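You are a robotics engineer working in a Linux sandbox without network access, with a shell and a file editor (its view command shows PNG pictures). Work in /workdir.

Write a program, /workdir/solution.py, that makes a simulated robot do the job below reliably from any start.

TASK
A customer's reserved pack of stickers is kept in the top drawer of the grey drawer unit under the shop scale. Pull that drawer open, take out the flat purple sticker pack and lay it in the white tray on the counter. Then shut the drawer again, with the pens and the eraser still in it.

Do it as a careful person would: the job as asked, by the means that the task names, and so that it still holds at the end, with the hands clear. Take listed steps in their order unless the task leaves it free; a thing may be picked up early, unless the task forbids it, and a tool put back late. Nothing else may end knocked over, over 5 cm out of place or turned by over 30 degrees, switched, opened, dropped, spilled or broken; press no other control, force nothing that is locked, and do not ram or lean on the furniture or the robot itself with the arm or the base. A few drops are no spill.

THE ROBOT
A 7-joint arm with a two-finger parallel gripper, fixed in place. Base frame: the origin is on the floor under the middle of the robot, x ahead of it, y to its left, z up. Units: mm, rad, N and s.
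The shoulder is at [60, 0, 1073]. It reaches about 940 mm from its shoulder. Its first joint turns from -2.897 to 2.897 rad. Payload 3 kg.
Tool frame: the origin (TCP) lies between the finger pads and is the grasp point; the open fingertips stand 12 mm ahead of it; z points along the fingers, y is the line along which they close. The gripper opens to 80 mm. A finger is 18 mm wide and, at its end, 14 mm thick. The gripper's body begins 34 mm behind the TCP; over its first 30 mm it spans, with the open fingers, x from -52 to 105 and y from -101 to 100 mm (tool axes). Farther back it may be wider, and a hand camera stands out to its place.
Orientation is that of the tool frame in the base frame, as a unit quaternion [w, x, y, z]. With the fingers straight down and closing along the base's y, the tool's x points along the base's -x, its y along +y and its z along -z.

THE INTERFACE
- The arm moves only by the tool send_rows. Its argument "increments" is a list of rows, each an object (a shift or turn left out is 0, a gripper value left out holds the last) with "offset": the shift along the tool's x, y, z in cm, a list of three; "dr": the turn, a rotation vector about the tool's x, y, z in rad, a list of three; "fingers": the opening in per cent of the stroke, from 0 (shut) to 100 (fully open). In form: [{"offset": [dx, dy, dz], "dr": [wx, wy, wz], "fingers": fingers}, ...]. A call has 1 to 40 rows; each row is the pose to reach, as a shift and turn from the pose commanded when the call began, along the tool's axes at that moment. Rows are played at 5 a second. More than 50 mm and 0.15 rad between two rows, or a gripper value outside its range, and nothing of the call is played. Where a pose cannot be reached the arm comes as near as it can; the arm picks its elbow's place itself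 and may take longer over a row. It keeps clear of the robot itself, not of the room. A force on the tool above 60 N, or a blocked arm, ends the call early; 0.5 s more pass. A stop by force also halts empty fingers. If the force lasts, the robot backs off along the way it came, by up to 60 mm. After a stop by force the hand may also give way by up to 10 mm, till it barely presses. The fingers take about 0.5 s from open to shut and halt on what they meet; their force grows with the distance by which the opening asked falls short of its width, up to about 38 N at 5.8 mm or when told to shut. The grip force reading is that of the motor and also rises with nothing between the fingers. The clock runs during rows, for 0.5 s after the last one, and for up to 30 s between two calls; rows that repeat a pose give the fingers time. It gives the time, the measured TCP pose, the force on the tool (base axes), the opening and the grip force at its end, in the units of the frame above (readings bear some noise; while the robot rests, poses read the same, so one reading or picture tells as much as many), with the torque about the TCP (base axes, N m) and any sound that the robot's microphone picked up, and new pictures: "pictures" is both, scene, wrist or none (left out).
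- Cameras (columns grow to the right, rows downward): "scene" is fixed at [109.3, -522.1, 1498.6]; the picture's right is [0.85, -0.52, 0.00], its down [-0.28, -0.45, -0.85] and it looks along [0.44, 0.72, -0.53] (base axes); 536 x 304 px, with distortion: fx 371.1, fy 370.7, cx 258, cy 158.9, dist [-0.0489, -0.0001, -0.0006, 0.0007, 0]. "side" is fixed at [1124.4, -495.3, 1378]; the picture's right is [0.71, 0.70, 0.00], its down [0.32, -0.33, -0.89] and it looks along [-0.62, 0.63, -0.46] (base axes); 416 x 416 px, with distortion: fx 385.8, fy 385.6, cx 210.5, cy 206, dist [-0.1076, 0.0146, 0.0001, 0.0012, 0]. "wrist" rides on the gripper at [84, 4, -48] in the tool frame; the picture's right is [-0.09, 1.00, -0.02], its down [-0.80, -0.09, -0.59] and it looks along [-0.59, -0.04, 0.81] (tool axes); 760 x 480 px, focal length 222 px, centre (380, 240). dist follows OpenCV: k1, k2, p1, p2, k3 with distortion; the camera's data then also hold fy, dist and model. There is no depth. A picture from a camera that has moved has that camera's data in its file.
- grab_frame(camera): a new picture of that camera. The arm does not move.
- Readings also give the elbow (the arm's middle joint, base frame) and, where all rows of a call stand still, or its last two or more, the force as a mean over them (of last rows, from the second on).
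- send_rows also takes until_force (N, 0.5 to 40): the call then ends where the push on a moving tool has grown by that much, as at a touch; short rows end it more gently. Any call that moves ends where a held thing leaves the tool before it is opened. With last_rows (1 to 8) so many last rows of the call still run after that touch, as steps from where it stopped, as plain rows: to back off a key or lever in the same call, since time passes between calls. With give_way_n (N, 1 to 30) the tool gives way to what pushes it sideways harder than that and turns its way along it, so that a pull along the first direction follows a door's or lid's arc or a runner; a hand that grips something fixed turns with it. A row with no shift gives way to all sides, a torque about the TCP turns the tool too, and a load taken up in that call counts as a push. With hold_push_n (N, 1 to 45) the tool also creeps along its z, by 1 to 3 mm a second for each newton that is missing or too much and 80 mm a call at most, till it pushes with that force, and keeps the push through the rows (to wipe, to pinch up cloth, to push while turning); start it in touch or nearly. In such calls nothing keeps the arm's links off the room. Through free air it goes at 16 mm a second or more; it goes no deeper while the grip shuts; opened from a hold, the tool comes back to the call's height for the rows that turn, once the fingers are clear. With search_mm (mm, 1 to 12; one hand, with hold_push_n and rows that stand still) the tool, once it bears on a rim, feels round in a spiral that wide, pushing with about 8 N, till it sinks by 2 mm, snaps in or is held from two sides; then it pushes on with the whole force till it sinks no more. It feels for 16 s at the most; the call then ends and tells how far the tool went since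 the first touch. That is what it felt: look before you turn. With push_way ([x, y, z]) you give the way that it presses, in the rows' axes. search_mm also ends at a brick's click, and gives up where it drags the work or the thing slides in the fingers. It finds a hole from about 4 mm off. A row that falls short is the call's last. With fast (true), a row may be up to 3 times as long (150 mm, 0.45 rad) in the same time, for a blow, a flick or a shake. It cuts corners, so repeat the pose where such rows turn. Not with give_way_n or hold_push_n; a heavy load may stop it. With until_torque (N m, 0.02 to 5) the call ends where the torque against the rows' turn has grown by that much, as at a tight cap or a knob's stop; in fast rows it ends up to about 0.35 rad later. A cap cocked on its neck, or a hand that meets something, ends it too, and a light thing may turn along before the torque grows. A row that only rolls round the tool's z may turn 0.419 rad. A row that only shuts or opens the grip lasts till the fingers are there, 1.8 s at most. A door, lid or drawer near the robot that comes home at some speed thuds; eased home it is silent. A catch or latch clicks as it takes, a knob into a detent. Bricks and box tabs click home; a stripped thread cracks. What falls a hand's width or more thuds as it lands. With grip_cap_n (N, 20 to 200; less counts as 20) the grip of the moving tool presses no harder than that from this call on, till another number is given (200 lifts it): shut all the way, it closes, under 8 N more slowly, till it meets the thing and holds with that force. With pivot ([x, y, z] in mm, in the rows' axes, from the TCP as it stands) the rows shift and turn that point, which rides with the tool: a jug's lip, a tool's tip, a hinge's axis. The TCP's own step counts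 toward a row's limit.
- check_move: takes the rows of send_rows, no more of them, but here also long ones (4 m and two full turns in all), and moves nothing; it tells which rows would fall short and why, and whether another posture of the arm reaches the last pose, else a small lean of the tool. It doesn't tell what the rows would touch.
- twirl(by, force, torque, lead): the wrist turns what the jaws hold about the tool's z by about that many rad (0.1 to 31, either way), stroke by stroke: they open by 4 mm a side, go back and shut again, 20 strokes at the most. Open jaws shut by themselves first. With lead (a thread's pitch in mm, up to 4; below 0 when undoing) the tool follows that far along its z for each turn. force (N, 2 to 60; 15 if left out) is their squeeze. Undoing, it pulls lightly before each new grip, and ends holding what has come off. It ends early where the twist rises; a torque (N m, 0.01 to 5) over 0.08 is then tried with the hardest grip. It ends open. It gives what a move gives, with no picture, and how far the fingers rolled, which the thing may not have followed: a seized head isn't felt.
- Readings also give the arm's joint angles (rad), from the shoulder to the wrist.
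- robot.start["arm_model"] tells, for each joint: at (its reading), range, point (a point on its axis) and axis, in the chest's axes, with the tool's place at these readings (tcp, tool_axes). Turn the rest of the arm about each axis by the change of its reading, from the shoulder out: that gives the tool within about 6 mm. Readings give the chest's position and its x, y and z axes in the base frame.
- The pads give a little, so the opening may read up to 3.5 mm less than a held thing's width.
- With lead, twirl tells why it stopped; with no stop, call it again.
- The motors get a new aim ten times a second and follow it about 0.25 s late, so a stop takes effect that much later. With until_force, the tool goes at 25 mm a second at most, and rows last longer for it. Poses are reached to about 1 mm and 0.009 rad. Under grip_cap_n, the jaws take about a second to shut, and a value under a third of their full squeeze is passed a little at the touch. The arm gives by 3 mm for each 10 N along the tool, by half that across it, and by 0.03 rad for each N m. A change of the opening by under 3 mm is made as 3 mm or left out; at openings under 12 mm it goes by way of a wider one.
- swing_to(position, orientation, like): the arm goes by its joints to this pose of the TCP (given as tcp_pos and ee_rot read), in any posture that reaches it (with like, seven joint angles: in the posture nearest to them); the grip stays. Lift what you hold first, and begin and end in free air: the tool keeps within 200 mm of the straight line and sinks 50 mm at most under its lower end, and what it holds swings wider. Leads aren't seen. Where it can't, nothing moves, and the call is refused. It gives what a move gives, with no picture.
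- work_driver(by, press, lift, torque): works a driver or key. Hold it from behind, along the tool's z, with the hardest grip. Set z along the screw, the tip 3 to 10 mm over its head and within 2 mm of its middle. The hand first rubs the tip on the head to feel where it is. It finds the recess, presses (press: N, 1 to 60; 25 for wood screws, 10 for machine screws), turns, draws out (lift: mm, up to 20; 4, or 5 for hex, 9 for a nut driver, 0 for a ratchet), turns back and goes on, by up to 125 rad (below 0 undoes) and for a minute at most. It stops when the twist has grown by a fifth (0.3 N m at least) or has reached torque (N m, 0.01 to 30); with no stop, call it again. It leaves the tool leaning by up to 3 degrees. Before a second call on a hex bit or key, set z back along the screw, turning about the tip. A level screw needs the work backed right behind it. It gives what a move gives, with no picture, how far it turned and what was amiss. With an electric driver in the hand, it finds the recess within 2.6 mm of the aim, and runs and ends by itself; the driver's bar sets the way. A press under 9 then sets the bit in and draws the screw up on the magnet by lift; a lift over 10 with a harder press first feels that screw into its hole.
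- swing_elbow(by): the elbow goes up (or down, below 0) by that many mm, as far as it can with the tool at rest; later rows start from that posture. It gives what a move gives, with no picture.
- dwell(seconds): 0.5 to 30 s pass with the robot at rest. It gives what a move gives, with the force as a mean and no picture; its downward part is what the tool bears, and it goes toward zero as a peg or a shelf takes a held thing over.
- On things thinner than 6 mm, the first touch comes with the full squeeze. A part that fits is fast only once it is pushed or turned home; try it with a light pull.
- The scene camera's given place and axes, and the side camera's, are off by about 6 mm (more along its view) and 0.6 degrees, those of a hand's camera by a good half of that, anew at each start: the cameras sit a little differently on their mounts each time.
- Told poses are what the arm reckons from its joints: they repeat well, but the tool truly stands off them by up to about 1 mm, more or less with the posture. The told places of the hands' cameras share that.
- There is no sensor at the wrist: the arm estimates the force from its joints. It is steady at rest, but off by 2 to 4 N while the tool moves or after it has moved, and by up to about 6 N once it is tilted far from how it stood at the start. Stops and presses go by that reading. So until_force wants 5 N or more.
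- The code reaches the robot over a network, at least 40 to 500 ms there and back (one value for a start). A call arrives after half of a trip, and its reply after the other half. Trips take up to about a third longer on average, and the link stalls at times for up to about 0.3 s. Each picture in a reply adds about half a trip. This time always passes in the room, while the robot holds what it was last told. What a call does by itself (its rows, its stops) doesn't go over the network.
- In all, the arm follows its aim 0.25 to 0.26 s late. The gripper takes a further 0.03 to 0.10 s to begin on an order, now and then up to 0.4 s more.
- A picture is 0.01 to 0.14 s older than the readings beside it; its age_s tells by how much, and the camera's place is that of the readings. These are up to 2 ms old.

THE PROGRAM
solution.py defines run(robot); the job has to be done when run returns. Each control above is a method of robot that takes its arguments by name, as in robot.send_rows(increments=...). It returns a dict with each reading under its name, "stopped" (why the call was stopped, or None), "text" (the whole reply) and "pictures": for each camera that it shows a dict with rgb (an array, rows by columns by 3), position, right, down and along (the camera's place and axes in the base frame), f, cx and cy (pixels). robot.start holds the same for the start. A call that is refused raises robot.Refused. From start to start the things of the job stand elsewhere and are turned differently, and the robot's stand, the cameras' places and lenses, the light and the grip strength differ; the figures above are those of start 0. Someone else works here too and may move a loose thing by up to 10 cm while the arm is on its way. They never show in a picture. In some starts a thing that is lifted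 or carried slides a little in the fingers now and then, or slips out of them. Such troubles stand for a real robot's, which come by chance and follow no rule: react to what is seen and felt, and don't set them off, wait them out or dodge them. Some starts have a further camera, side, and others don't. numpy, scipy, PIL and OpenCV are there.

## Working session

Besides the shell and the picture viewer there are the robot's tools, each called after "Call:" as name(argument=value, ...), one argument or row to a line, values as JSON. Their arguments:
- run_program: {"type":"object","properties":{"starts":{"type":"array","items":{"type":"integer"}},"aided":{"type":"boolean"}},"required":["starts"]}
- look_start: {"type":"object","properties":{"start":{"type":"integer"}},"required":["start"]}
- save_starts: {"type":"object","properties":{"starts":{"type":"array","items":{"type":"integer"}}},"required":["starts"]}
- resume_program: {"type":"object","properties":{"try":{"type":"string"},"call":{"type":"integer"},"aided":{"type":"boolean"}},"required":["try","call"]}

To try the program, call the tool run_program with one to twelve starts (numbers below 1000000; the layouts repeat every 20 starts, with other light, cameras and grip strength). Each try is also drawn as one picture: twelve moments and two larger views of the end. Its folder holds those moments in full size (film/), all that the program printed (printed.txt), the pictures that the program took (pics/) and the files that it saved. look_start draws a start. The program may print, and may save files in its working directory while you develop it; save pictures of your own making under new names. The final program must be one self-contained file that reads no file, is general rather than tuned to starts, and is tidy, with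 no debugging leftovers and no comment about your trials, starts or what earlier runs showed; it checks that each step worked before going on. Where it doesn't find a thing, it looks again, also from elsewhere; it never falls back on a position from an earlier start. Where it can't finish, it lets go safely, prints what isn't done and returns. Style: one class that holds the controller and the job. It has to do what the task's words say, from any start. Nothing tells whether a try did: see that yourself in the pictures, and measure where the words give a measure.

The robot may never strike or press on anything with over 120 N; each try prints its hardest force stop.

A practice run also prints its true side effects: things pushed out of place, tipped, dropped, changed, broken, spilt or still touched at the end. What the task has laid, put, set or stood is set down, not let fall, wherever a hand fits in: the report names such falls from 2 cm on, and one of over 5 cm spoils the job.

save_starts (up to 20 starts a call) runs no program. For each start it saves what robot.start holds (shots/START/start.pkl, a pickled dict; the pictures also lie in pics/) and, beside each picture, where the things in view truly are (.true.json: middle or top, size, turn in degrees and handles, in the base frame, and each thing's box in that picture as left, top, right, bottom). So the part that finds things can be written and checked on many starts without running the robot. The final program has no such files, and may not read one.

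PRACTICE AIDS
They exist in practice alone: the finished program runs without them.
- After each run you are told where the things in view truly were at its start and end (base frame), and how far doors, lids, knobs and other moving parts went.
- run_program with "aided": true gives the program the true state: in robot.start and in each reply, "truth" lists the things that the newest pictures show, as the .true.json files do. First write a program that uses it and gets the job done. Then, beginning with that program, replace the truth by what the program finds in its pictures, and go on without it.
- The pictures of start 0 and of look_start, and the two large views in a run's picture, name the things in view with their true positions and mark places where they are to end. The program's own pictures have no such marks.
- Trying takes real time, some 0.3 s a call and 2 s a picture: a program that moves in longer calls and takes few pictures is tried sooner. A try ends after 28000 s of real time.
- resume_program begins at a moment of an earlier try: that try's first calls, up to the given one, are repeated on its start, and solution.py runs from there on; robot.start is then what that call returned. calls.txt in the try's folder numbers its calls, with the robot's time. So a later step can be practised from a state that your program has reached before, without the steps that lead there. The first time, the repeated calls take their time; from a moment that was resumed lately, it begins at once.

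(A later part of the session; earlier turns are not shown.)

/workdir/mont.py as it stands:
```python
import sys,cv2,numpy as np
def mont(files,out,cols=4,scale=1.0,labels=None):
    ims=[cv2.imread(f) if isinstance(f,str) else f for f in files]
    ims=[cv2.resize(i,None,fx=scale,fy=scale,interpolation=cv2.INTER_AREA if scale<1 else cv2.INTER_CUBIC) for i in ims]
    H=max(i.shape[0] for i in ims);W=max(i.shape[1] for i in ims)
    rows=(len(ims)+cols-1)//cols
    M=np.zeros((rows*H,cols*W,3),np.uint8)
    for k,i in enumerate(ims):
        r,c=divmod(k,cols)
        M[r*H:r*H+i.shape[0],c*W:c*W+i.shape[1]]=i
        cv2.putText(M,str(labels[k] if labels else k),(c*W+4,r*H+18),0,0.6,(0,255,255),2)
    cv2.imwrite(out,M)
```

```bash
cd /workdir && cat > truth.py <<'E'
import json,pickle,numpy as np,glob
def truth(i):
    th={}
    for f in glob.glob(f'shots/{i}/pics/*.true.json'):
        for t in json.load(open(f))['things']: th.setdefault(t['name'],{}).update(t)
    return th
E
python -c "
from truth import *
np.set_printoptions(precision=0,suppress=True)
for i in range(20):
    th=truth(i)
    d=pickle.load(open(f'shots/{i}/start.pkl','rb'))
    D=th['top supply unit drawer']
    h=np.array(D['handles'][0]);c=np.array(D['centre'])
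    a=(h-c);a[2]=0;L=np.linalg.norm(a);a/=L
    s=np.cross([0,0,1],a)
    h0=h-a*D['now']
    F=lambda p:np.array([(np.array(p)-h0)@a,(np.array(p)-h0)@s,p[2]-h0[2]])
    T=th['weighing tray'];t=T.get('top',T.get('centre'))
    P=th.get('sticker pack')
    print(i,'yaw %.0f'%np.degrees(np.arctan2(-a[1],-a[0])),'L %.1f'%L,'now',D['now'],'shoulder',F([60,0,1073]),'r %.0f'%np.linalg.norm(h0[:2]-[60,0]),'az %.0f'%np.degrees(np.arctan2(h0[1],h0[0]-60)),'tcp',F(d['tcp_pos']),'tray',F(t),'r %.0f'%np.hypot(t[0]-60,t[1]),'az %.0f'%np.degrees(np.arctan2(t[1],t[0]-60)), ('pack',F(np.array(P['centre'])-a*D['now'])) if P else '')
"; python -c "
import pickle
for i in range(20):
    d=pickle.load(open(f'/workdir/shots/{i}/start.pkl','rb')); print(d['joint angles'], d['arm_model']['range'][-1], d['width'])"
```

```text
0 yaw 44 L 245.4 now 94.7 shoulder [ 628. -446.  273.] r 770 az 9 tcp [362. -30. 382.] tray [-162. -444.  106.] r 790 az 44 ('pack', array([-173.,   -5.,  -29.]))
1 yaw 89 L 245.1 now 88.8 shoulder [ 605. -478.  282.] r 771 az 51 tcp [ 122. -382.  378.] tray [-168. -545.  106.] r 776 az 94 ('pack', array([-150.,   73.,  -30.]))
2 yaw 4 L 245.6 now 55.1 shoulder [ 546. -516.  282.] r 751 az -39 tcp [ 190. -527.  406.] tray [-143. -329.  106.] r 714 az -11 ('pack', array([-280.,  144.,  -30.]))
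3 yaw 45 L 244.0 now 0.0 shoulder [ 675. -234.  276.] r 714 az 26 tcp [ 253. -127.  338.] tray [-143. -358.  106.] r 826 az 53 
4 yaw 38 L 244.3 now 83.9 shoulder [ 672. -157.  280.] r 690 az 25 tcp [ 412. -423.  334.] tray [-105. -614.  107.] r 902 az 69 ('pack', array([-234.,  -94.,  -29.]))
5 yaw 90 L 245.0 now 54.8 shoulder [ 424. -632.  284.] r 761 az 34 tcp [ -55. -402.  355.] tray [-141. -566.  107.] r 569 az 84 ('pack', array([-165.,  -38.,  -29.]))
6 yaw 48 L 244.3 now 0.0 shoulder [ 677. -149.  279.] r 694 az 36 tcp [ 201. -314.  319.] tray [-132. -425.  107.] r 855 az 67 
7 yaw -1 L 244.1 now 0.0 shoulder [ 534. -375.  275.] r 653 az -36 tcp [276.  -8. 312.] tray [-105. -425.  106.] r 641 az 3 
8 yaw 50 L 244.0 now 0.0 shoulder [ 608. -146.  281.] r 625 az 36 tcp [ 207. -306.  345.] tray [-140. -476.  106.] r 818 az 73 
9 yaw 42 L 244.3 now 0.0 shoulder [ 463. -268.  273.] r 535 az 12 tcp [ -14. -511.  371.] tray [-151. -491.  106.] r 653 az 62 
10 yaw 47 L 244.2 now 39.8 shoulder [ 575. -137.  276.] r 591 az 34 tcp [ 177. -437.  379.] tray [-146. -499.  106.] r 807 az 74 
11 yaw 40 L 244.3 now 27.4 shoulder [ 668. -240.  270.] r 709 az 20 tcp [ 343. -186.  326.] tray [-114. -370.  107.] r 792 az 49 
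12 yaw 84 L 245.2 now 0.0 shoulder [ 480. -488.  286.] r 685 az 39 tcp [407. -26. 304.] tray [-123. -352.  107.] r 619 az 72 
13 yaw 86 L 245.5 now 88.2 shoulder [ 642. -357.  269.] r 735 az 57 tcp [ 337. -190.  370.] tray [-147. -361.  106.] r 789 az 87 ('pack', array([-265.,  -27.,  -30.]))
14 yaw 38 L 244.9 now 91.7 shoulder [ 617. -490.  283.] r 788 az -0 tcp [394. -87. 345.] tray [-133. -544.  106.] r 752 az 42 ('pack', array([-154.,  -24.,  -29.]))
15 yaw 94 L 244.6 now 0.0 shoulder [ 591. -376.  270.] r 701 az 62 tcp [  66. -450.  387.] tray [-112. -435.  106.] r 705 az 99 
16 yaw 91 L 245.1 now 43.0 shoulder [ 402. -466.  281.] r 615 az 42 tcp [ 105. -142.  309.] tray [-148. -465.  106.] r 550 az 91 
17 yaw 88 L 244.2 now 50.6 shoulder [ 621. -433.  281.] r 757 az 53 tcp [ 193. -364.  340.] tray [-171. -403.  107.] r 792 az 86 ('pack', array([-239.,  -44.,  -29.]))
18 yaw 87 L 244.2 now 40.7 shoulder [ 555. -478.  285.] r 733 az 47 tcp [ 223. -169.  315.] tray [-134. -457.  106.] r 689 az 86 
19 yaw 92 L 245.2 now 0.0 shoulder [ 552. -549.  277.] r 778 az 47 tcp [ 513. -215.  309.] tray [-155. -292.  107.] r 752 az 72 
[-0.19, -0.218, -0.037, 2.026, -0.009, 1.333, -0.225] [-3.64774, 2.07694] 79.9
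[1.333, -0.216, 0.019, 2.058, 0.003, 1.3, 1.351] [-3.64774, 2.07694] 80.2
[0.03, -0.646, 0.052, 2.351, 0.031, 1.435, 0.066] [-3.64774, 2.07694] 79.9
[0.518, -0.384, 0.014, 2.307, 0.005, 1.218, 0.529] [-3.64774, 2.07694] 80.0
[1.306, -0.592, 0.134, 2.492, 0.079, 1.239, 1.393] [-3.64774, 2.07694] 80.0
[1.122, -0.091, 0.007, 1.986, 0.002, 1.246, 1.129] [-3.64774, 2.07694] 80.0
[1.162, -0.161, 0.01, 2.143, 0.002, 1.159, 1.173] [-3.64774, 2.07694] 79.9
[-0.024, -0.508, -0.84, 2.299, -0.394, 1.229, -0.656] [-3.64774, 2.07694] 80.0
[1.234, -0.394, 0.009, 2.311, 0.005, 1.225, 1.241] [-3.64774, 2.07694] 80.1
[1.196, -0.086, 0.007, 1.911, -0.002, 1.318, 1.201] [-3.64774, 2.07694] 79.9
[1.218, -0.206, 0.234, 2.023, 0.049, 1.318, 1.436] [-3.64774, 2.07694] 80.0
[0.473, -0.737, 0.044, 2.587, 0.031, 1.29, 0.496] [-3.64774, 2.07694] 80.0
[0.044, -0.253, 0.014, 2.299, 0.003, 1.096, 0.056] [-3.64774, 2.07694] 80.0
[0.33, -0.792, 0.497, 2.417, 0.351, 1.459, 0.654] [-3.64774, 2.07694] 80.0
[-0.101, -0.318, -0.264, 2.232, -0.086, 1.216, -0.321] [-3.64774, 2.07694] 79.9
[0.55, -0.255, 1.108, 1.876, 0.23, 1.386, 1.602] [-3.64774, 2.07694] 80.1
[0.759, -0.349, 0.007, 2.363, 0.003, 1.127, 0.764] [-3.64774, 2.07694] 80.0
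[1.354, -0.389, 0.012, 2.32, 0.005, 1.211, 1.365] [-3.64774, 2.07694] 79.9
[0.757, -0.307, 0.017, 2.32, 0.005, 1.131, 0.771] [-3.64774, 2.07694] 79.9
[0.188, -0.702, -0.031, 2.627, -0.021, 1.216, 0.171] [-3.64774, 2.07694] 80.1
```

Call:
look_start(
  start=13,
)

```text
clock: 0.0
tcp_pos: [245.1, 294.3, 1174.2]
ee_rot: [-0.001, 0.001, 1.0, 0.002]
wrist_force: [0.0, 0.0, 0.0]
torque: [0.0, 0.0, 0.0]
width: 80.0
finger_force: 0.1
joint angles: [0.33, -0.792, 0.497, 2.417, 0.351, 1.459, 0.654]
elbow: [-117.0, -18.8, 1347.0]
chest position: [0.1, 0.1, 1072.9]
chest axes: [[1.0, 0.0, 0.0], [0.0, 1.0, 0.0], [0.0, 0.0, 1.0]]
pictures: runs/002_start13/pics/000_scene.png, runs/002_start13/pics/000_wrist.png, runs/002_start13/pics/000_side.png
```

View /workdir/runs/002_start13/pics/000_wrist.png

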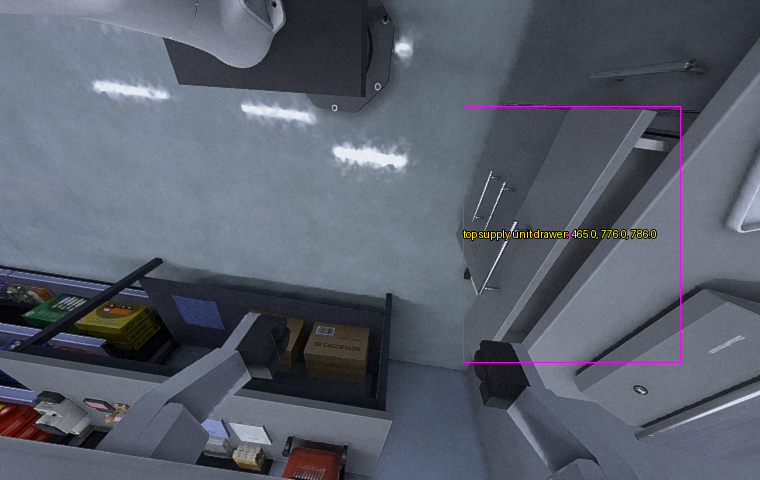

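View /workdir/v/side_a.png

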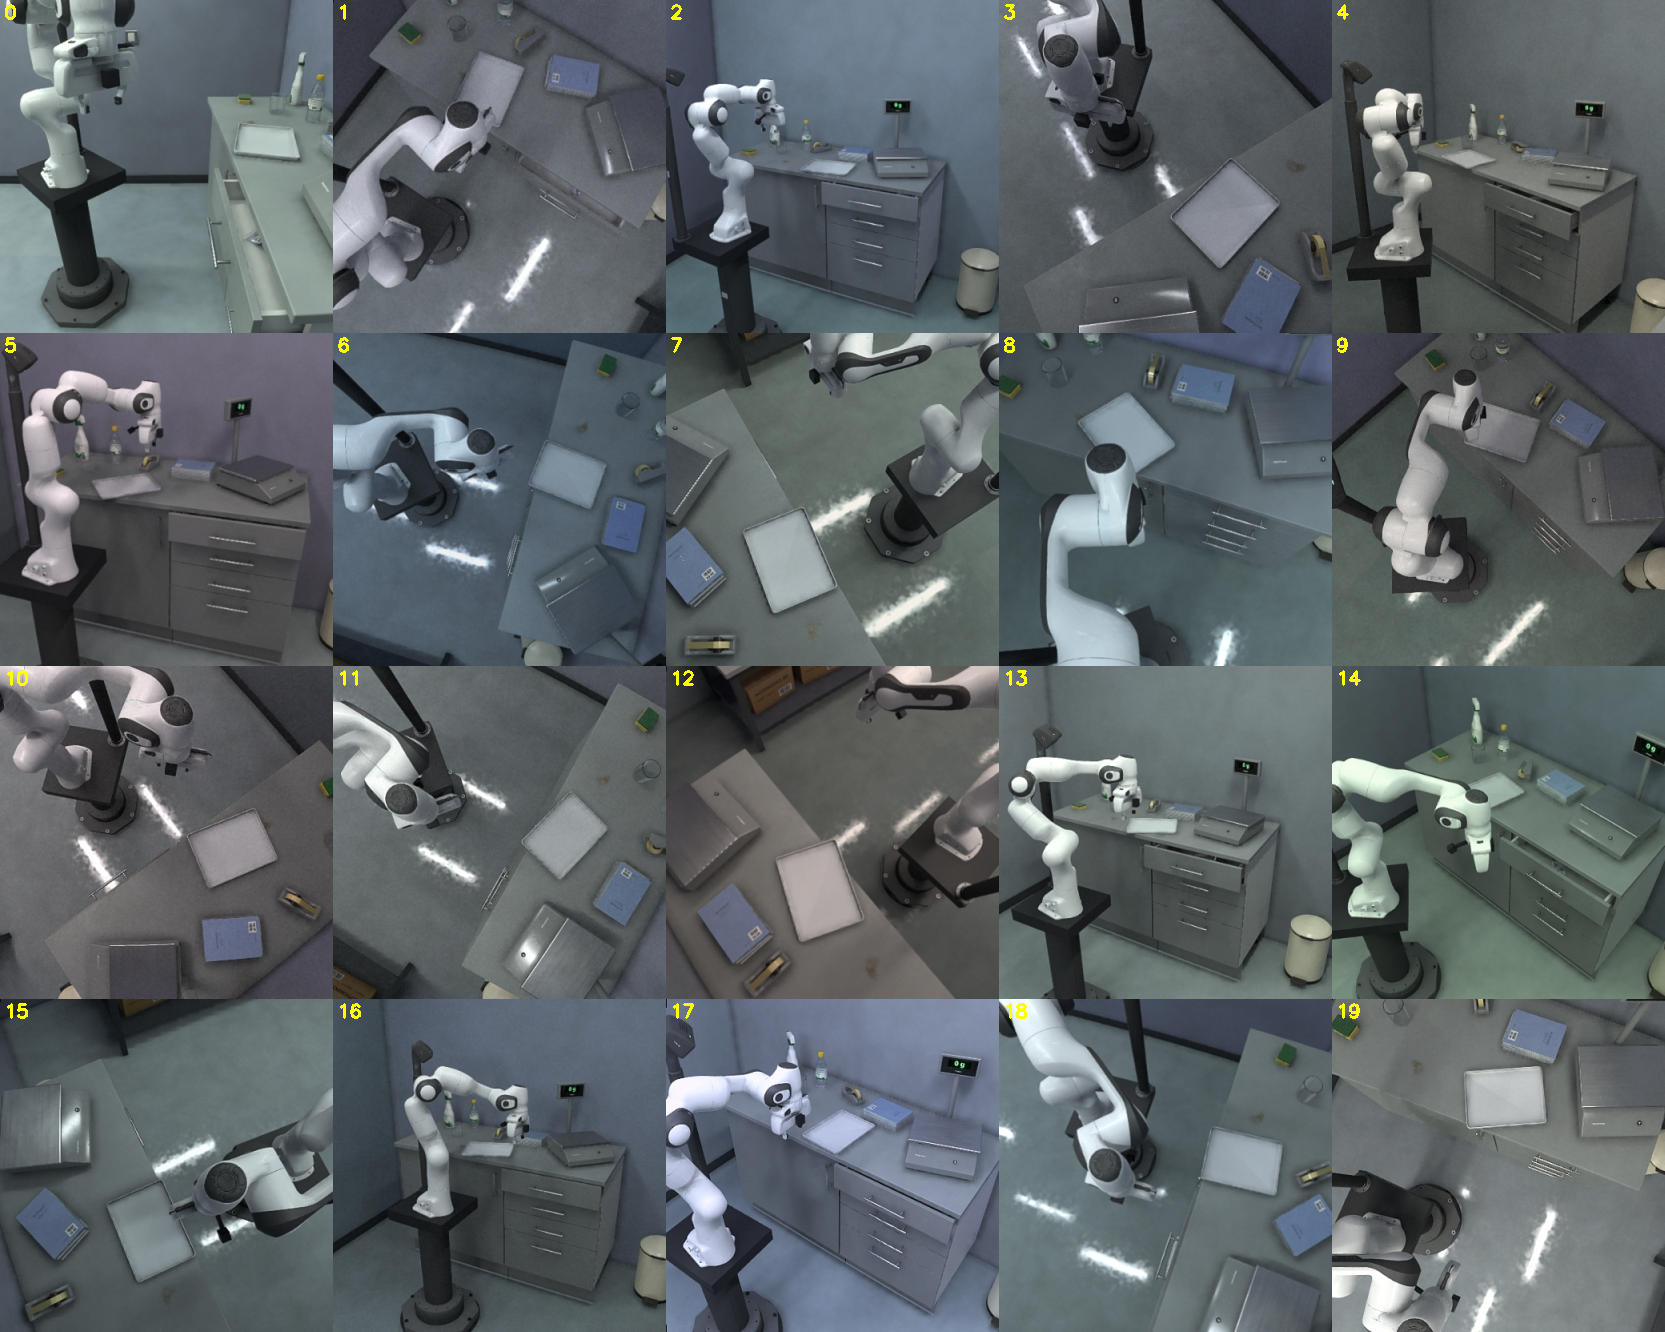

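```bash
cd /workdir && cat > kin.py <<'E'
import numpy as np
from scipy.spatial.transform import Rotation as Ro
def unit(v): 
    v=np.asarray(v,float); return v/np.linalg.norm(v)
def rot(v): return Ro.from_rotvec(v).as_matrix()
class Kin:
    def __init__(s,start):
        m=start['arm_model']
        s.at=np.array(m['at']);s.lo,s.hi=np.array(m['range']).T
        ch=np.array(start['chest position'])
        s.pt=np.array(m['point'])+ch;s.ax=np.array([unit(a) for a in m['axis']])
        s.tcp=np.array(m['tcp'])+ch;s.R0=np.array(m['tool_axes']).T
        s.K=np.array([np.cross(np.eye(3),a) for a in s.ax]); s.K2=s.K@s.K
    def fk(s,q):
        R=np.eye(3);t=np.zeros(3);P=np.zeros((7,3));A=np.zeros((7,3));Rs=[]
        d=q-s.at
        Rj=np.eye(3)+np.sin(d)[:,None,None]*s.K+(1-np.cos(d))[:,None,None]*s.K2
        for i in range(7):
            P[i]=R@s.pt[i]+t;A[i]=R@s.ax[i]
            R=R@Rj[i]; t=P[i]-R@s.pt[i]
        return R@s.tcp+t,R@s.R0,P,A
    def ik(s,p,R,q,n=60,bias=0.0,qb=None):
        q=q.copy()
        for it in range(n):
            tp,tR,P,A=s.fk(q)
            e=np.r_[(p-tp)/300,Ro.from_matrix(R@tR.T).as_rotvec()]
            if np.linalg.norm(e)<1e-3 and (bias==0 or it>n//2): break
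            J=np.r_[np.cross(A,tp-P).T/300,A.T]
            Ji=J.T@np.linalg.inv(J@J.T+1e-3*np.eye(6))
            dq=Ji@e
            if bias and it<=n//2:
                g=np.exp(-(q-s.lo)/0.25)-np.exp(-(s.hi-q)/0.25)
                dq+=(np.eye(7)-Ji@J)@(bias*g)
            m=np.abs(dq).max()
            if m>0.3:dq*=0.3/m
            q=np.clip(q+dq,s.lo,s.hi)
        return q,np.linalg.norm(e)
E
cat > an1.py <<'E'
from kin import *
from truth import *
np.set_printoptions(precision=2,suppress=True,linewidth=200)
Z=np.array([0,0,1.])
def grasp_R(a,yaw,pitch,side):
    s=np.cross(Z,a)
    z=-a*np.cos(pitch)-Z*np.sin(pitch)
    y=(Z*np.cos(pitch)-a*np.sin(pitch))
    z=rot(y*yaw)@z
    y=y*side
    return np.c_[np.cross(y,z),y,z]
for i in range(20):
    th=truth(i);d=pickle.load(open(f'shots/{i}/start.pkl','rb'));k=Kin(d)
    D=th['top supply unit drawer'];h=np.array(D['handles'][0]);a=h-np.array(D['centre']);a[2]=0;a=unit(a);h0=h-a*D['now']
    out=[]
    for side in(1,-1):
      for pitch in (20,40):
        for yaw in(-30,0,30):
            R=grasp_R(a,np.radians(yaw),np.radians(pitch),side)
            w=h0-R[:,2]*207
            q0=np.array([np.arctan2(w[1],w[0]-60),0.3,0,2.2,0,0.2,0])
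            best=None
            for q7 in(-1.57,1.57):
              for q5 in (-1,0,1):
                q0[6]=q7;q0[4]=q5
                q,e=k.ik(h0,R,q0,80,0.3)
                if e>2e-3: continue
                qs=q
                L=0
                for o in range(25,476,25):
                    q2,e=k.ik(h0+a*o,R,q,12,0.1)
                    if e>2e-3:break
                    P=k.fk(q2)[2]
                    if np.hypot(P[5][0]-60,P[5][1])<170:break
                    L=o;q=q2
                if best is None or L>best[0]:best=(L,qs,q)
            out.append(best[0] if best else -1)
    print(i,np.array(out).reshape(4,3).tolist())
E
time python an1.py
```

```text
0 [[-1, 475, 475], [475, 475, 475], [-1, 475, 475], [475, 475, 475]]
1 [[-1, 475, 475], [475, 475, 475], [-1, 475, 475], [475, 475, 475]]
2 [[475, 475, 475], [475, 475, 475], [475, 475, 475], [475, 475, 475]]
3 [[400, 475, 475], [200, 475, 475], [125, 475, 475], [200, 475, 475]]
4 [[375, 475, 475], [350, 425, 475], [375, 475, 475], [350, 475, 475]]
5 [[475, 475, -1], [475, 475, 475], [475, 475, -1], [475, 475, 475]]
6 [[375, 475, 475], [375, 425, 475], [375, 475, 475], [375, 475, 475]]
7 [[-1, 475, 475], [50, 475, 475], [-1, 475, 425], [25, 400, 475]]
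8 [[300, 475, 475], [325, 350, 475], [300, 475, 475], [325, 375, 475]]
9 [[-1, 475, 475], [-1, 475, 475], [-1, 475, 475], [-1, 475, 475]]
10 [[275, 350, 475], [275, 300, 475], [275, 375, 475], [275, 325, 400]]
11 [[125, 475, 475], [200, 475, 475], [75, 475, 475], [200, 475, 475]]
12 [[475, 475, 475], [475, 475, 475], [475, 475, 475], [475, 475, 475]]
13 [[-1, 475, 475], [150, 475, 475], [-1, 475, 475], [100, 475, 475]]
14 [[-1, 475, 475], [475, 475, 475], [-1, 475, 475], [475, 475, 475]]
15 [[-1, 475, 475], [150, 475, 475], [-1, 475, 475], [75, 475, 475]]
16 [[475, 475, 475], [475, 475, 475], [475, 475, 475], [475, 475, 475]]
17 [[-1, 475, 475], [475, 475, 475], [-1, 475, 475], [100, 475, 475]]
18 [[475, 475, 475], [475, 475, 475], [475, 475, 475], [475, 475, 475]]
19 [[475, 475, 475], [475, 475, 475], [475, 475, 475], [475, 475, 475]]
real	0m25.772s
user	0m25.801s
sys	0m0.072s
```

```bash
cd /workdir && cat > base.py <<'E'
import pickle
Z=np.array([0,0,1.])
np.set_printoptions(precision=2,suppress=True,linewidth=200)
def grasp_R(a,yaw,pitch,side):
    z=-a*np.cos(pitch)-Z*np.sin(pitch)
    y=(Z*np.cos(pitch)-a*np.sin(pitch))
    z=rot(y*yaw)@z
    y=y*side
    return np.c_[np.cross(y,z),y,z]
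def look_R(az,tilt):
    d=np.array([np.cos(az),np.sin(az),0]);y=np.cross(Z,d)
    z=-Z*np.cos(tilt)+d*np.sin(tilt)
    return np.c_[np.cross(y,z),y,z]
def quat(R):
    q=Ro.from_matrix(R).as_quat();return [float(v) for v in(q[3],*q[:3])]
class X:
    def __init__(s,robot):
        s.r=robot;s.k=Kin(robot.start);s.shots=[];s.truth={};s.take(robot.start)
    def take(s,o):
        s.o=o;s.p=np.array(o['tcp_pos']);q=o['ee_rot'];s.R=Ro.from_quat([*q[1:],q[0]]).as_matrix();s.q=np.array(o['joint angles'])
        t=o.get('truth')
        if t:
            for th in (t['things'] if isinstance(t,dict) else t): s.truth.setdefault(th['name'],{}).update(th)
        return o
    def log(s,t): print(t,'t',s.o['clock'],'p',s.p,'q',s.q,'F',s.o['wrist_force'],'w',s.o['width'],s.o['finger_force'],s.o['stopped'])
    def move(s,p=None,R=None,step=40,fingers=None,turn=0.13,hold=0,**kw):
        p=s.p if p is None else p;R=s.R if R is None else R
        while True:
            d=s.R.T@(p-s.p);w=Ro.from_matrix(s.R.T@R).as_rotvec()
            n=max(1,int(np.ceil(max(np.linalg.norm(d)/step,np.linalg.norm(w)/turn))))
            rows=[dict(offset=list(d*min(i,n)/n/10),dr=list(w*min(i,n)/n)) for i in range(1,min(n+hold,40)+1)]
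            if fingers is not None:
                for r in rows:r['fingers']=fingers
            o=s.take(s.r.send_rows(increments=rows,**kw))
            if n<=40 or o['stopped']:return o
    def swing(s,p,R,like=None):
        kw={} if like is None else dict(like=[float(v) for v in like])
        return s.take(s.r.swing_to(position=[float(v) for v in p],orientation=quat(R),**kw))
    def snap(s,tag,cam='wrist'):
        o=s.r.grab_frame(camera=cam)
        t=o.get('truth')
        if t:
            for th in (t['things'] if isinstance(t,dict) else t): s.truth.setdefault(th['name'],{}).update(th)
        import copy
        s.shots.append(dict(o['pictures'][cam],tag=tag,p=s.p,R=s.R,width=s.o['width'],truth=copy.deepcopy(s.truth)))
        pickle.dump(s.shots,open('shots.pkl','wb'))
        return o
E
cat > e1.py <<'E'
def run(robot):
    x=X(robot)
    D=x.truth['top supply unit drawer'];h=np.array(D['handles'][0]);a=h-np.array(D['centre']);a[2]=0;a=unit(a);h0=h-a*D['now']
    s=np.cross(Z,a);az=np.arctan2(-a[1],-a[0])
    x.move(h+a*200+Z*200,look_R(az,0.3));x.log('v1');o=x.snap('v1');print(o.keys(),o['text'])
    x.move(h+a*100+Z*30,look_R(az,0.5));x.log('v2');x.snap('v2')
    R=grasp_R(a,np.radians(0),np.radians(25),1)
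    x.move(h+a*150+Z*80);x.log('v2')
    x.move(h-R[:,2]*100,R);x.log('pre');x.snap('pre')
    x.move(h,R,step=10,fingers=50,until_force=10);x.log('at');x.snap('at');x.snap('at','side')
    x.move(h-a*30,R,step=3,until_force=6);x.log('touch');print((x.p-h)@a,x.o['text']);x.snap('touch')
    D=x.truth['top supply unit drawer'];h=np.array(D['handles'][0]);print(D)
    x.move(h,R,step=5)
    x.move(fingers=0);x.log('shut');x.snap('shut')
    for i in range(6):
        x.move(x.p+a*50,step=10);x.log('pull')
    x.snap('pulled','side')
    x.move(fingers=60);x.move(x.p-R[:,2]*80);x.log('back')
    x.move(x.p+Z*200);x.log('up')
    x.move(h0+a*250+Z*230,look_R(az,-0.3));x.log('over');x.snap('over')
    x.move(h0+a*220+Z*130,look_R(az,0));x.log('over');x.snap('over')
    print(x.truth)
E
cat kin.py base.py e1.py > solution.py
```

```text
(no output)
```

Call:
run_program(
  starts=[0],
  aided=true,
)

```text
start 0: the program ran to its end; ended at 47 s after 29 calls; force stops 0; side effects: none; picture: runs/003_start0/film.png
truly, at the start (base frame, mm): top supply unit drawer middle [929.0, 223.0, 782.0], slid to 94.7 (shut 0.0, open 475.0); sticker pack middle [874.0, 176.0, 771.0], turned -97.0 degrees; weighing tray top [628.0, 549.0, 906.0], turned 119.0 degrees
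truly, at the end (base frame, mm): top supply unit drawer middle [725.0, 25.0, 782.0], slid to 378.4 (shut 0.0, open 475.0); sticker pack middle [670.0, -21.0, 771.0], turned -97.0 degrees; weighing tray top [628.0, 549.0, 906.0], turned 119.0 degrees; highlighter middle [811.0, 148.0, 772.0], turned -66.0 degrees; eraser middle [934.0, 49.0, 769.0], turned -136.0 degrees; marker pen middle [928.0, 155.0, 773.0], turned -136.0 degrees; shop scale tare button middle [1049.0, 143.0, 968.0], slid to -0.0 (shut 0.0, open 2.0)
truly, parts that move: top supply unit drawer slides from 0 (shut) to 475 (open) mm: 94.7 at the start, 77.5 to 378.4 on the way, 378.4 at the end; shop scale tare button slides from 0 (shut) to 2 (open) mm: -0 at the start, -0 to -0 on the way, -0 at the end; second supply unit drawer slides from 0 (shut) to 475 (open) mm: 0 at the start, 0 to 0 on the way, 0 at the end; third supply unit drawer slides from 0 (shut) to 475 (open) mm: 0 at the start, 0 to 0 on the way, 0 at the end
3  2.11  1.84  0.85 -1.18] F [-1.9, 5.8, -1.3] w 11.9 37.9 None
pull t 31.2 p [621.7 -75.2 800.2] q [-0.54  0.59  0.19  2.19  1.78  0.92 -1.2 ] F [0.0, 6.4, -0.5] w 11.9 37.9 None
pull t 33.3 p [ 585.5 -110.5  800. ] q [-0.6   0.56  0.14  2.25  1.71  0.98 -1.22] F [-1.2, 5.1, -1.7] w 11.9 37.9 None
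pull t 35.3 p [ 549.8 -145.   800.1] q [-0.66  0.53  0.09  2.3   1.62  1.05 -1.23] F [-1.8, 6.6, -0.2] w 11.9 38.0 None
back t 38.8 p [ 498.9 -195.7  833.6] q [-0.74  0.42  0.    2.37  1.47  1.14 -1.18] F [0.5, 2.5, -0.8] w 47.9 0.0 None
up t 40.7 p [ 497.7 -195.1 1033.8] q [-0.73 -0.09 -0.03  2.46  1.28  1.23 -0.74] F [0.7, 4.0, -0.7] w 47.9 0.0 None
over t 44.8 p [ 641.7  -57.4 1030. ] q [-0.26  0.27  0.26  1.8  -0.29  1.3  -0.67] F [0.5, 0.4, -0.8] w 47.9 0.0 None
over t 46.8 p [663.  -34.2 929.9] q [-0.36  0.35  0.32  2.   -0.15  0.81 -0.73] F [0.0, 0.0, -0.3] w 47.9 0.1 None
{'top supply unit drawer': {'name': 'top supply unit drawer', 'centre': [725.0, 25.0, 782.0], 'handles': [[549.0, -145.0, 800.0]], 'moves': 'slides', 'axis': [-0.72, -0.7, 0.0], 'now': 378.4, 'shut_open': [0.0, 475.0]}, 'sticker pack': {'name': 'sticker pack', 'centre': [670.0, -21.0, 771.0], 'size': [60.0, 160.0, 14.0], 'yaw': -97.0, 'tilt': 0, 'foot_top_z': [764.0, 778.0]}, 'weighing tray': {'name': 'weighing tray', 'top': [628.0, 549.0, 906.0], 'size': [290.0, 216.0], 'yaw': 119.0}, 'shop scale tare button': {'name': 'shop scale tare button', 'centre': [1049.0, 143.0, 968.0], 'handles': [[1048.0, 142.0, 969.0]], 'moves': 'slides', 'axis': [0.39, 0.33, -0.86], 'now': -0.0, 'shut_open': [0.0, 2.0]}, 'second supply unit drawer': {'name': 'second supply unit drawer', 'centre': [997.0, 288.0, 639.0], 'handles': [[821.0, 118.0, 656.0]], 'moves': 'slides', 'axis': [-0.72, -0.7, 0.0], 'now': 0.0, 'shut_open': [0.0, 475.0]}, 'third supply unit drawer': {'name': 'third supply unit drawer', 'centre': [997.0, 288.0, 495.0], 'handles': [[821.0, 118.0, 513.0]], 'moves': 'slides', 'axis': [-0.72, -0.7, 0.0], 'now': 0.0, 'shut_open': [0.0, 475.0]}, 'highlighter': {'name': 'highlighter', 'centre': [811.0, 148.0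, 772.0], 'size': [122.0, 17.0, 17.0], 'yaw': -66.0, 'tilt': 0, 'foot_top_z': [764.0, 781.0]}, 'eraser': {'name': 'eraser', 'centre': [934.0, 49.0, 769.0], 'size': [62.0, 22.0, 12.0], 'yaw': -136.0, 'tilt': 0, 'foot_top_z': [764.0, 775.0]}, 'marker pen': {'name': 'marker pen', 'centre': [928.0, 155.0, 773.0], 'size': [135.0, 20.0, 18.0], 'yaw': -136.0, 'tilt': 0, 'foot_top_z': [764.0, 782.0]}}
```

```bash
cd /workdir; ls runs/003_start0 runs/003_start0/pics; cut -c1-250 runs/003_start0/printed.txt | head -50; python -c "
from mont import *
import glob
f=sorted(glob.glob('runs/003_start0/pics/*wrist.png'));print(f)
mont(f[-8:],'v/m.png',2)"
```

```text
runs/003_start0:
calls.txt
film
film.png
pics
printed.txt
shots.pkl
solution.py

runs/003_start0/pics:
000_scene.json
000_scene.png
000_side.json
000_side.png
000_wrist.json
000_wrist.png
002_wrist.json
002_wrist.png
004_wrist.json
004_wrist.png
008_wrist.json
008_wrist.png
011_wrist.json
011_wrist.png
012_side.json
012_side.png
014_wrist.json
014_wrist.png
018_wrist.json
018_wrist.png
027_side.json
027_side.png
034_wrist.json
034_wrist.png
036_wrist.json
036_wrist.png
v1 t 2.1 p [ 609.8  -87.2 1000.2] q [-0.1   0.05 -0.1   2.25  0.4   0.71 -1.26] F [1.6, 0.7, 0.0] w 79.9 0.1 None
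dict_keys(['stopped', 'text', 'taken', 'truth', 'pictures']) taken
v2 t 4.5 p [681.1 -18.3 830.1] q [-0.18  0.53  0.15  2.07  0.97  0.34 -1.73] F [0.7, 0.7, -1.2] w 79.9 0.1 None
v2 t 6.2 p [644.5 -53.  879.3] q [-0.23  0.35  0.13  2.21  0.95  0.41 -1.74] F [1.3, 1.2, -0.2] w 79.9 0.1 None
pre t 9.7 p [688.9 -10.6 841.9] q [-0.44  0.58  0.28  2.07  1.85  0.77 -1.09] F [0.7, 2.8, -1.2] w 79.9 0.0 None
at t 15.2 p [752.1  51.9 800.5] q [-0.3   0.81  0.3   1.8   1.9   0.67 -1.09] F [1.0, 2.3, -0.7] w 40.1 0.1 None
touch t 19.3 p [774.4  72.9 800.1] q [-0.26  0.85  0.31  1.72  1.91  0.63 -1.07] F [0.3, 3.1, -0.7] w 40.1 0.2 None
-29.912606122088295 clock: 19.3
tcp_pos: [774.4, 72.9, 800.1]
ee_rot: [0.21, 0.33, 0.775, 0.497]
wrist_force: [0.3, 3.1, -0.7]
torque: [0.0, -0.1, -0.23]
width: 40.1
finger_force: 0.2
joint angles: [-0.262, 0.853, 0.307, 1.717, 1.913, 0.63, -1.066]
elbow: [346.0, -50.9, 1221.0]
joints allow a turn about the tool's z of: [3.142, -2.618]
chest position: [0.1, 0.1, 1073.0]
chest axes: [[1.0, 0.0, 0.0], [0.0, 1.0, 0.0], [0.0, 0.0, 1.0]]
{'name': 'top supply unit drawer', 'centre': [941.0, 234.0, 782.0], 'handles': [[765.0, 64.0, 800.0]], 'moves': 'slides', 'axis': [-0.72, -0.7, 0.0], 'now': 77.6, 'shut_open': [0.0, 475.0]}
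shut t 22.5 p [765.7  64.4 800.1] q [-0.28  0.83  0.3   1.75  1.91  0.64 -1.08] F [1.5, 3.7, 1.0] w 11.9 37.8 None
pull t 25.1 p [729.5  29.1 800.2] q [-0.35  0.76  0.29  1.89  1.91  0.71 -1.13] F [0.9, 5.6, -1.6] w 11.9 37.8 None
pull t 27.1 p [693.   -5.8 800. ] q [-0.41  0.69  0.26  2.01  1.88  0.78 -1.16] F [-0.8, 4.5, 0.0] w 11.9 37.9 None
pull t 29.2 p [657.3 -40.8 800.2] q [-0.48  0.64  0.23  2.11  1.84  0.85 -1.18] F [-1.9, 5.8, -1.3] w 11.9 37.9 None
pull t 31.2 p [621.7 -75.2 800.2] q [-0.54  0.59  0.19  2.19  1.78  0.92 -1.2 ] F [0.0, 6.4, -0.5] w 11.9 37.9 None
pull t 33.3 p [ 585.5 -110.5  800. ] q [-0.6   0.56  0.14  2.25  1.71  0.98 -1.22] F [-1.2, 5.1, -1.7] w 11.9 37.9 None
pull t 35.3 p [ 549.8 -145.   800.1] q [-0.66  0.53  0.09  2.3   1.62  1.05 -1.23] F [-1.8, 6.6, -0.2] w 11.9 38.0 None
back t 38.8 p [ 498.9 -195.7  833.6] q [-0.74  0.42  0.    2.37  1.47  1.14 -1.18] F [0.5, 2.5, -0.8] w 47.9 0.0 None
up t 40.7 p [ 497.7 -195.1 1033.8] q [-0.73 -0.09 -0.03  2.46  1.28  1.23 -0.74] F [0.7, 4.0, -0.7] w 47.9 0.0 None
over t 44.8 p [ 641.7  -57.4 1030. ] q [-0.26  0.27  0.26  1.8  -0.29  1.3  -0.67] F [0.5, 0.4, -0.8] w 47.9 0.0 None
over t 46.8 p [663.  -34.2 929.9] q [-0.36  0.35  0.32  2.   -0.15  0.81 -0.73] F [0.0, 0.0, -0.3] w 47.9 0.1 None
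{'top supply unit drawer': {'name': 'top supply unit drawer', 'centre': [725.0, 25.0, 782.0], 'handles': [[549.0, -145.0, 800.0]], 'moves': 'slides', 'axis': [-0.72, -0.7, 0.0], 'now': 378.4, 'shut_open': [0.0, 475.0]}, 'sticker pack': {'name': 'stic
['runs/003_start0/pics/000_wrist.png', 'runs/003_start0/pics/002_wrist.png', 'runs/003_start0/pics/004_wrist.png', 'runs/003_start0/pics/008_wrist.png', 'runs/003_start0/pics/011_wrist.png', 'runs/003_start0/pics/014_wrist.png', 'runs/003_start0/pics/018_wrist.png', 'runs/003_start0/pics/034_wrist.png', 'runs/003_start0/pics/036_wrist.png']
```

View /workdir/v/m.png

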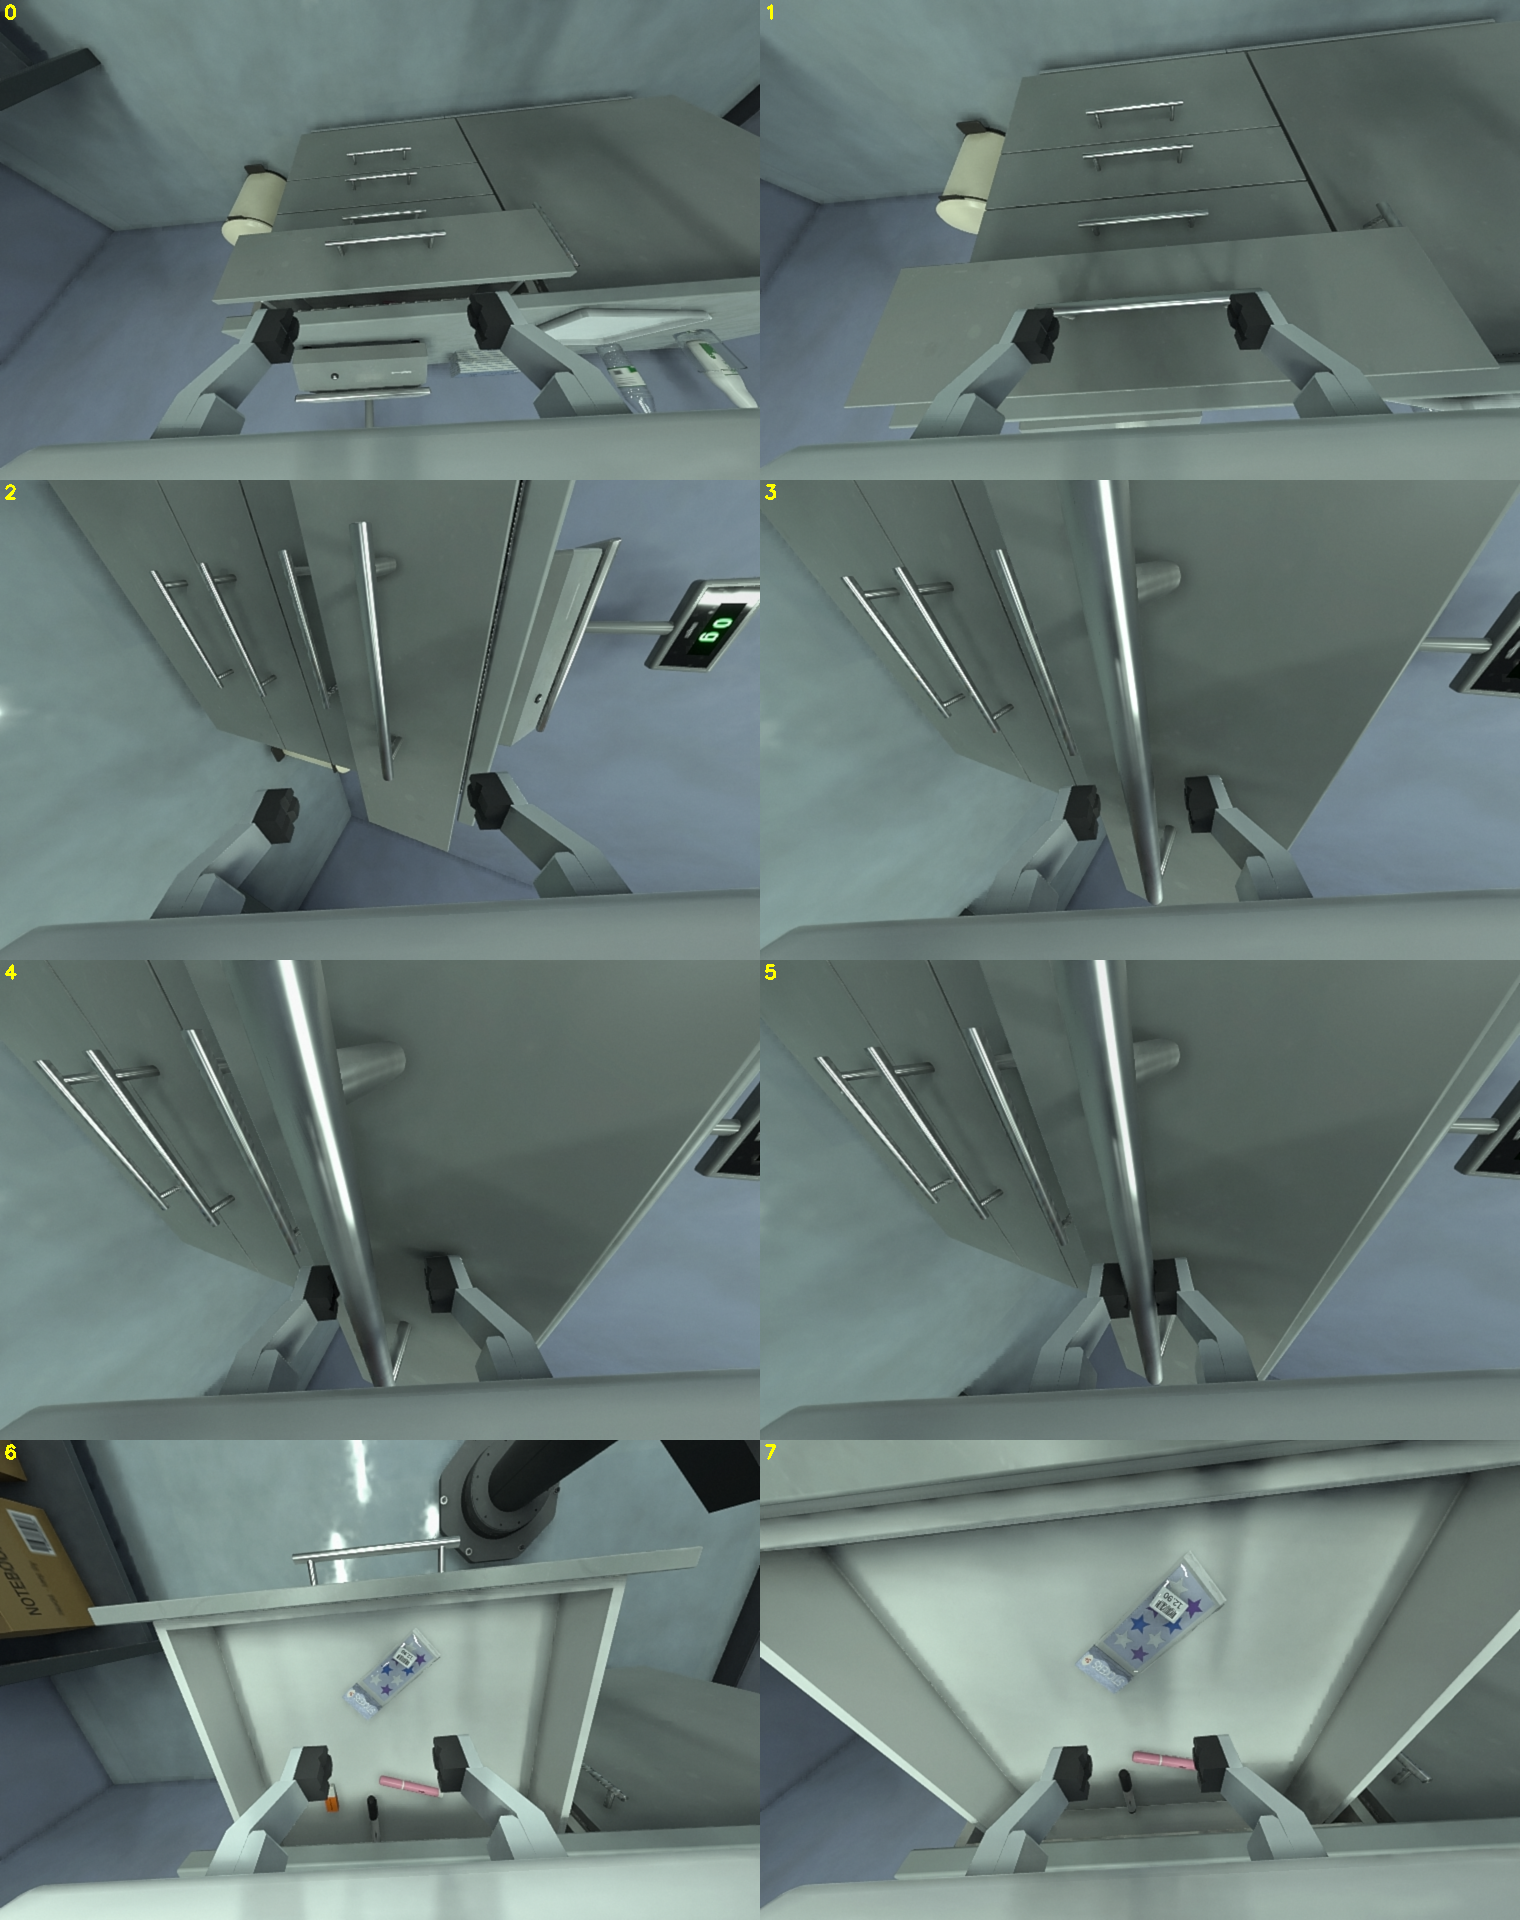

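View /workdir/runs/003_start0/film.png

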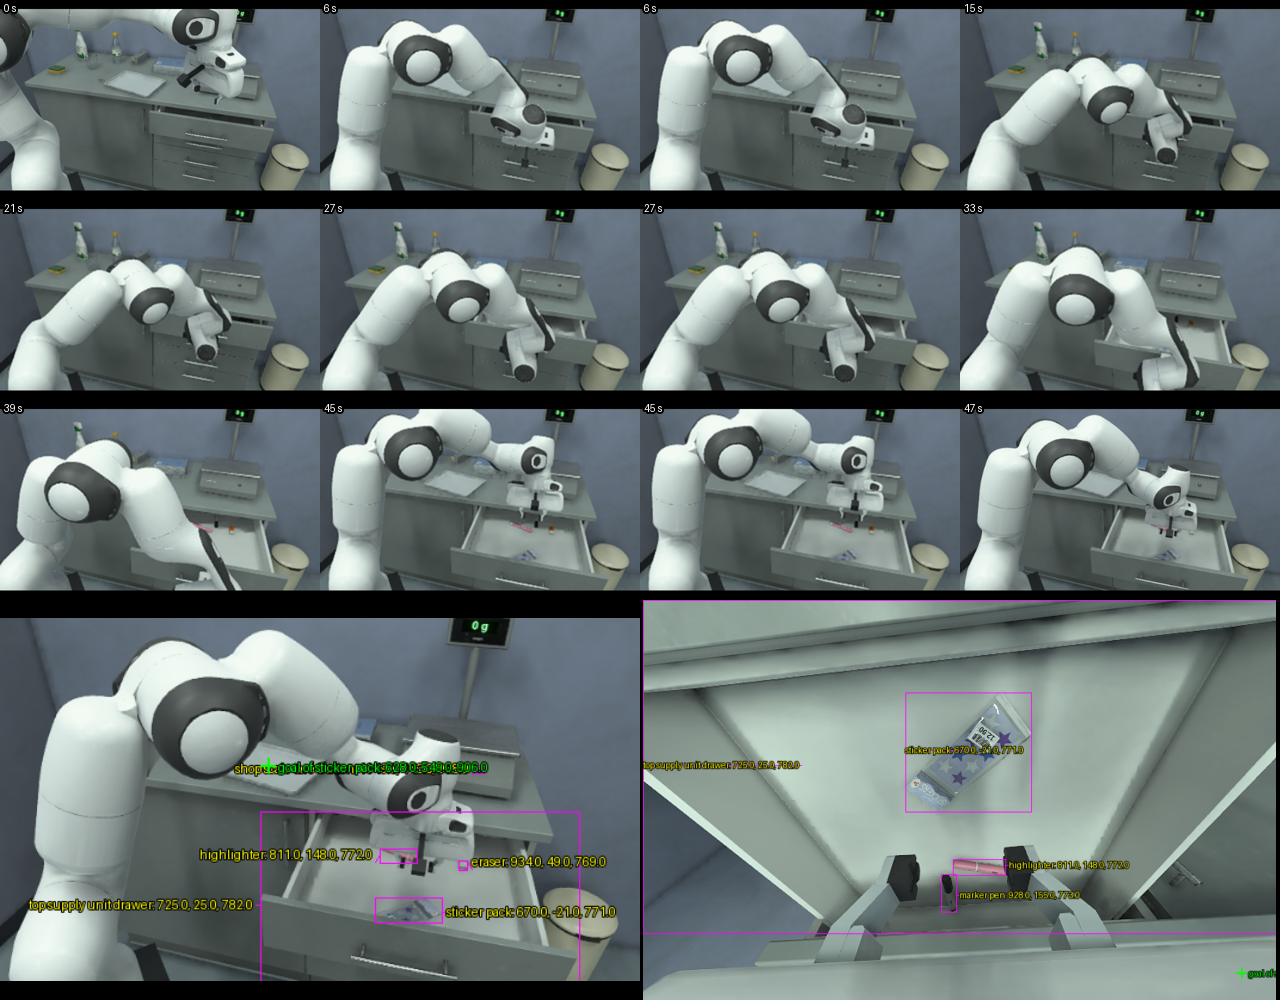

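```bash
cd /workdir && cat > geo.py <<'E'
import numpy as np,cv2,pickle
from kin import *
Z=np.array([0,0,1.])
np.set_printoptions(precision=1,suppress=True,linewidth=200)
def axes(c): return np.array([c['right'],c['down'],c['along']])
def proj(c,P):
    v=(np.asarray(P)-c['position'])@axes(c).T
    z=np.maximum(v[...,2],1e-3)
    return np.stack([c['cx']+c['f']*v[...,0]/z,c['cy']+c['f']*v[...,1]/z],-1)
def ray(c,uv):
    uv=np.asarray(uv,float)
    return np.stack([(uv[...,0]-c['cx'])/c['f'],(uv[...,1]-c['cy'])/c['f'],np.ones(uv.shape[:-1])],-1)@axes(c)
def onplane(c,uv,n,d):
    r=ray(c,uv);return c['position']+r*((d-c['position']@n)/(r@n))[...,None]
def tri(obs):
    A=np.zeros((3,3));b=np.zeros(3)
    for c,uv in obs:
        r=unit(ray(c,uv));M=np.eye(3)-np.outer(r,r);A+=M;b+=M@c['position']
    return np.linalg.solve(A,b)
def frame(tr):
    D=tr['top supply unit drawer'];h=np.array(D['handles'][0]);a=h-np.array(D['centre']);a[2]=0;a=unit(a)
    return h,h-a*D['now'],a,np.cross(Z,a)
E
python -c "
from geo import *
S={};
for c in pickle.load(open('runs/003_start0/shots.pkl','rb')):
    if c['rgb'].shape[1]==760: S[c['tag']+('2' if c['tag'] in S else '')]=c
h,h0,a,s=frame(S['v1']['truth'])
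F=lambda p,o:np.array([(p-o)@a,(p-o)@s,(p-o)[2]])
def box(lo,hi):
    E=[]
    for ax in range(3):
        for i in(0,1):
            for j in(0,1):
                p=np.zeros(3);q=np.zeros(3);o=[k for k in range(3) if k!=ax]
                p[ax]=lo[ax];q[ax]=hi[ax]
                p[o[0]]=q[o[0]]=(lo,hi)[i][o[0]];p[o[1]]=q[o[1]]=(lo,hi)[j][o[1]]
                E.append((p,q))
    return E
print('front corners',F(tri([(S['v1'],(213,300)),(S['v2'],(85,407))]),h),F(tri([(S['v1'],(577,271)),(S['v2'],(739,368))]),h),F(tri([(S['v1'],(240,235)),(S['v2'],(142,269))]),h))
ims=[]
for k in ('v1','pre','over','over2'):
    c=S[k];h,h0,a,s=frame(c['truth']);B=np.array([a,s,Z])
    im=cv2.resize(c['rgb'][...,::-1],None,fx=2,fy=2,interpolation=cv2.INTER_CUBIC)
    cv2.imwrite(f'v/{k}.png',im)
c=S['over'];c2=S['over2'];h,h0,a,s=frame(c['truth'])
print('bar ends',F(onplane(c,(293,117),Z,h[2]),h),F(onplane(c,(460,103),Z,h[2]),h))
"

```

```text
front corners [-38.5 294.5  64.5] [ -41.  -294.7   68.3] [-35.6 291.5 -70.8]
bar ends [ 2.  99.5  0. ] [  -2.4 -100.5    0. ]
```

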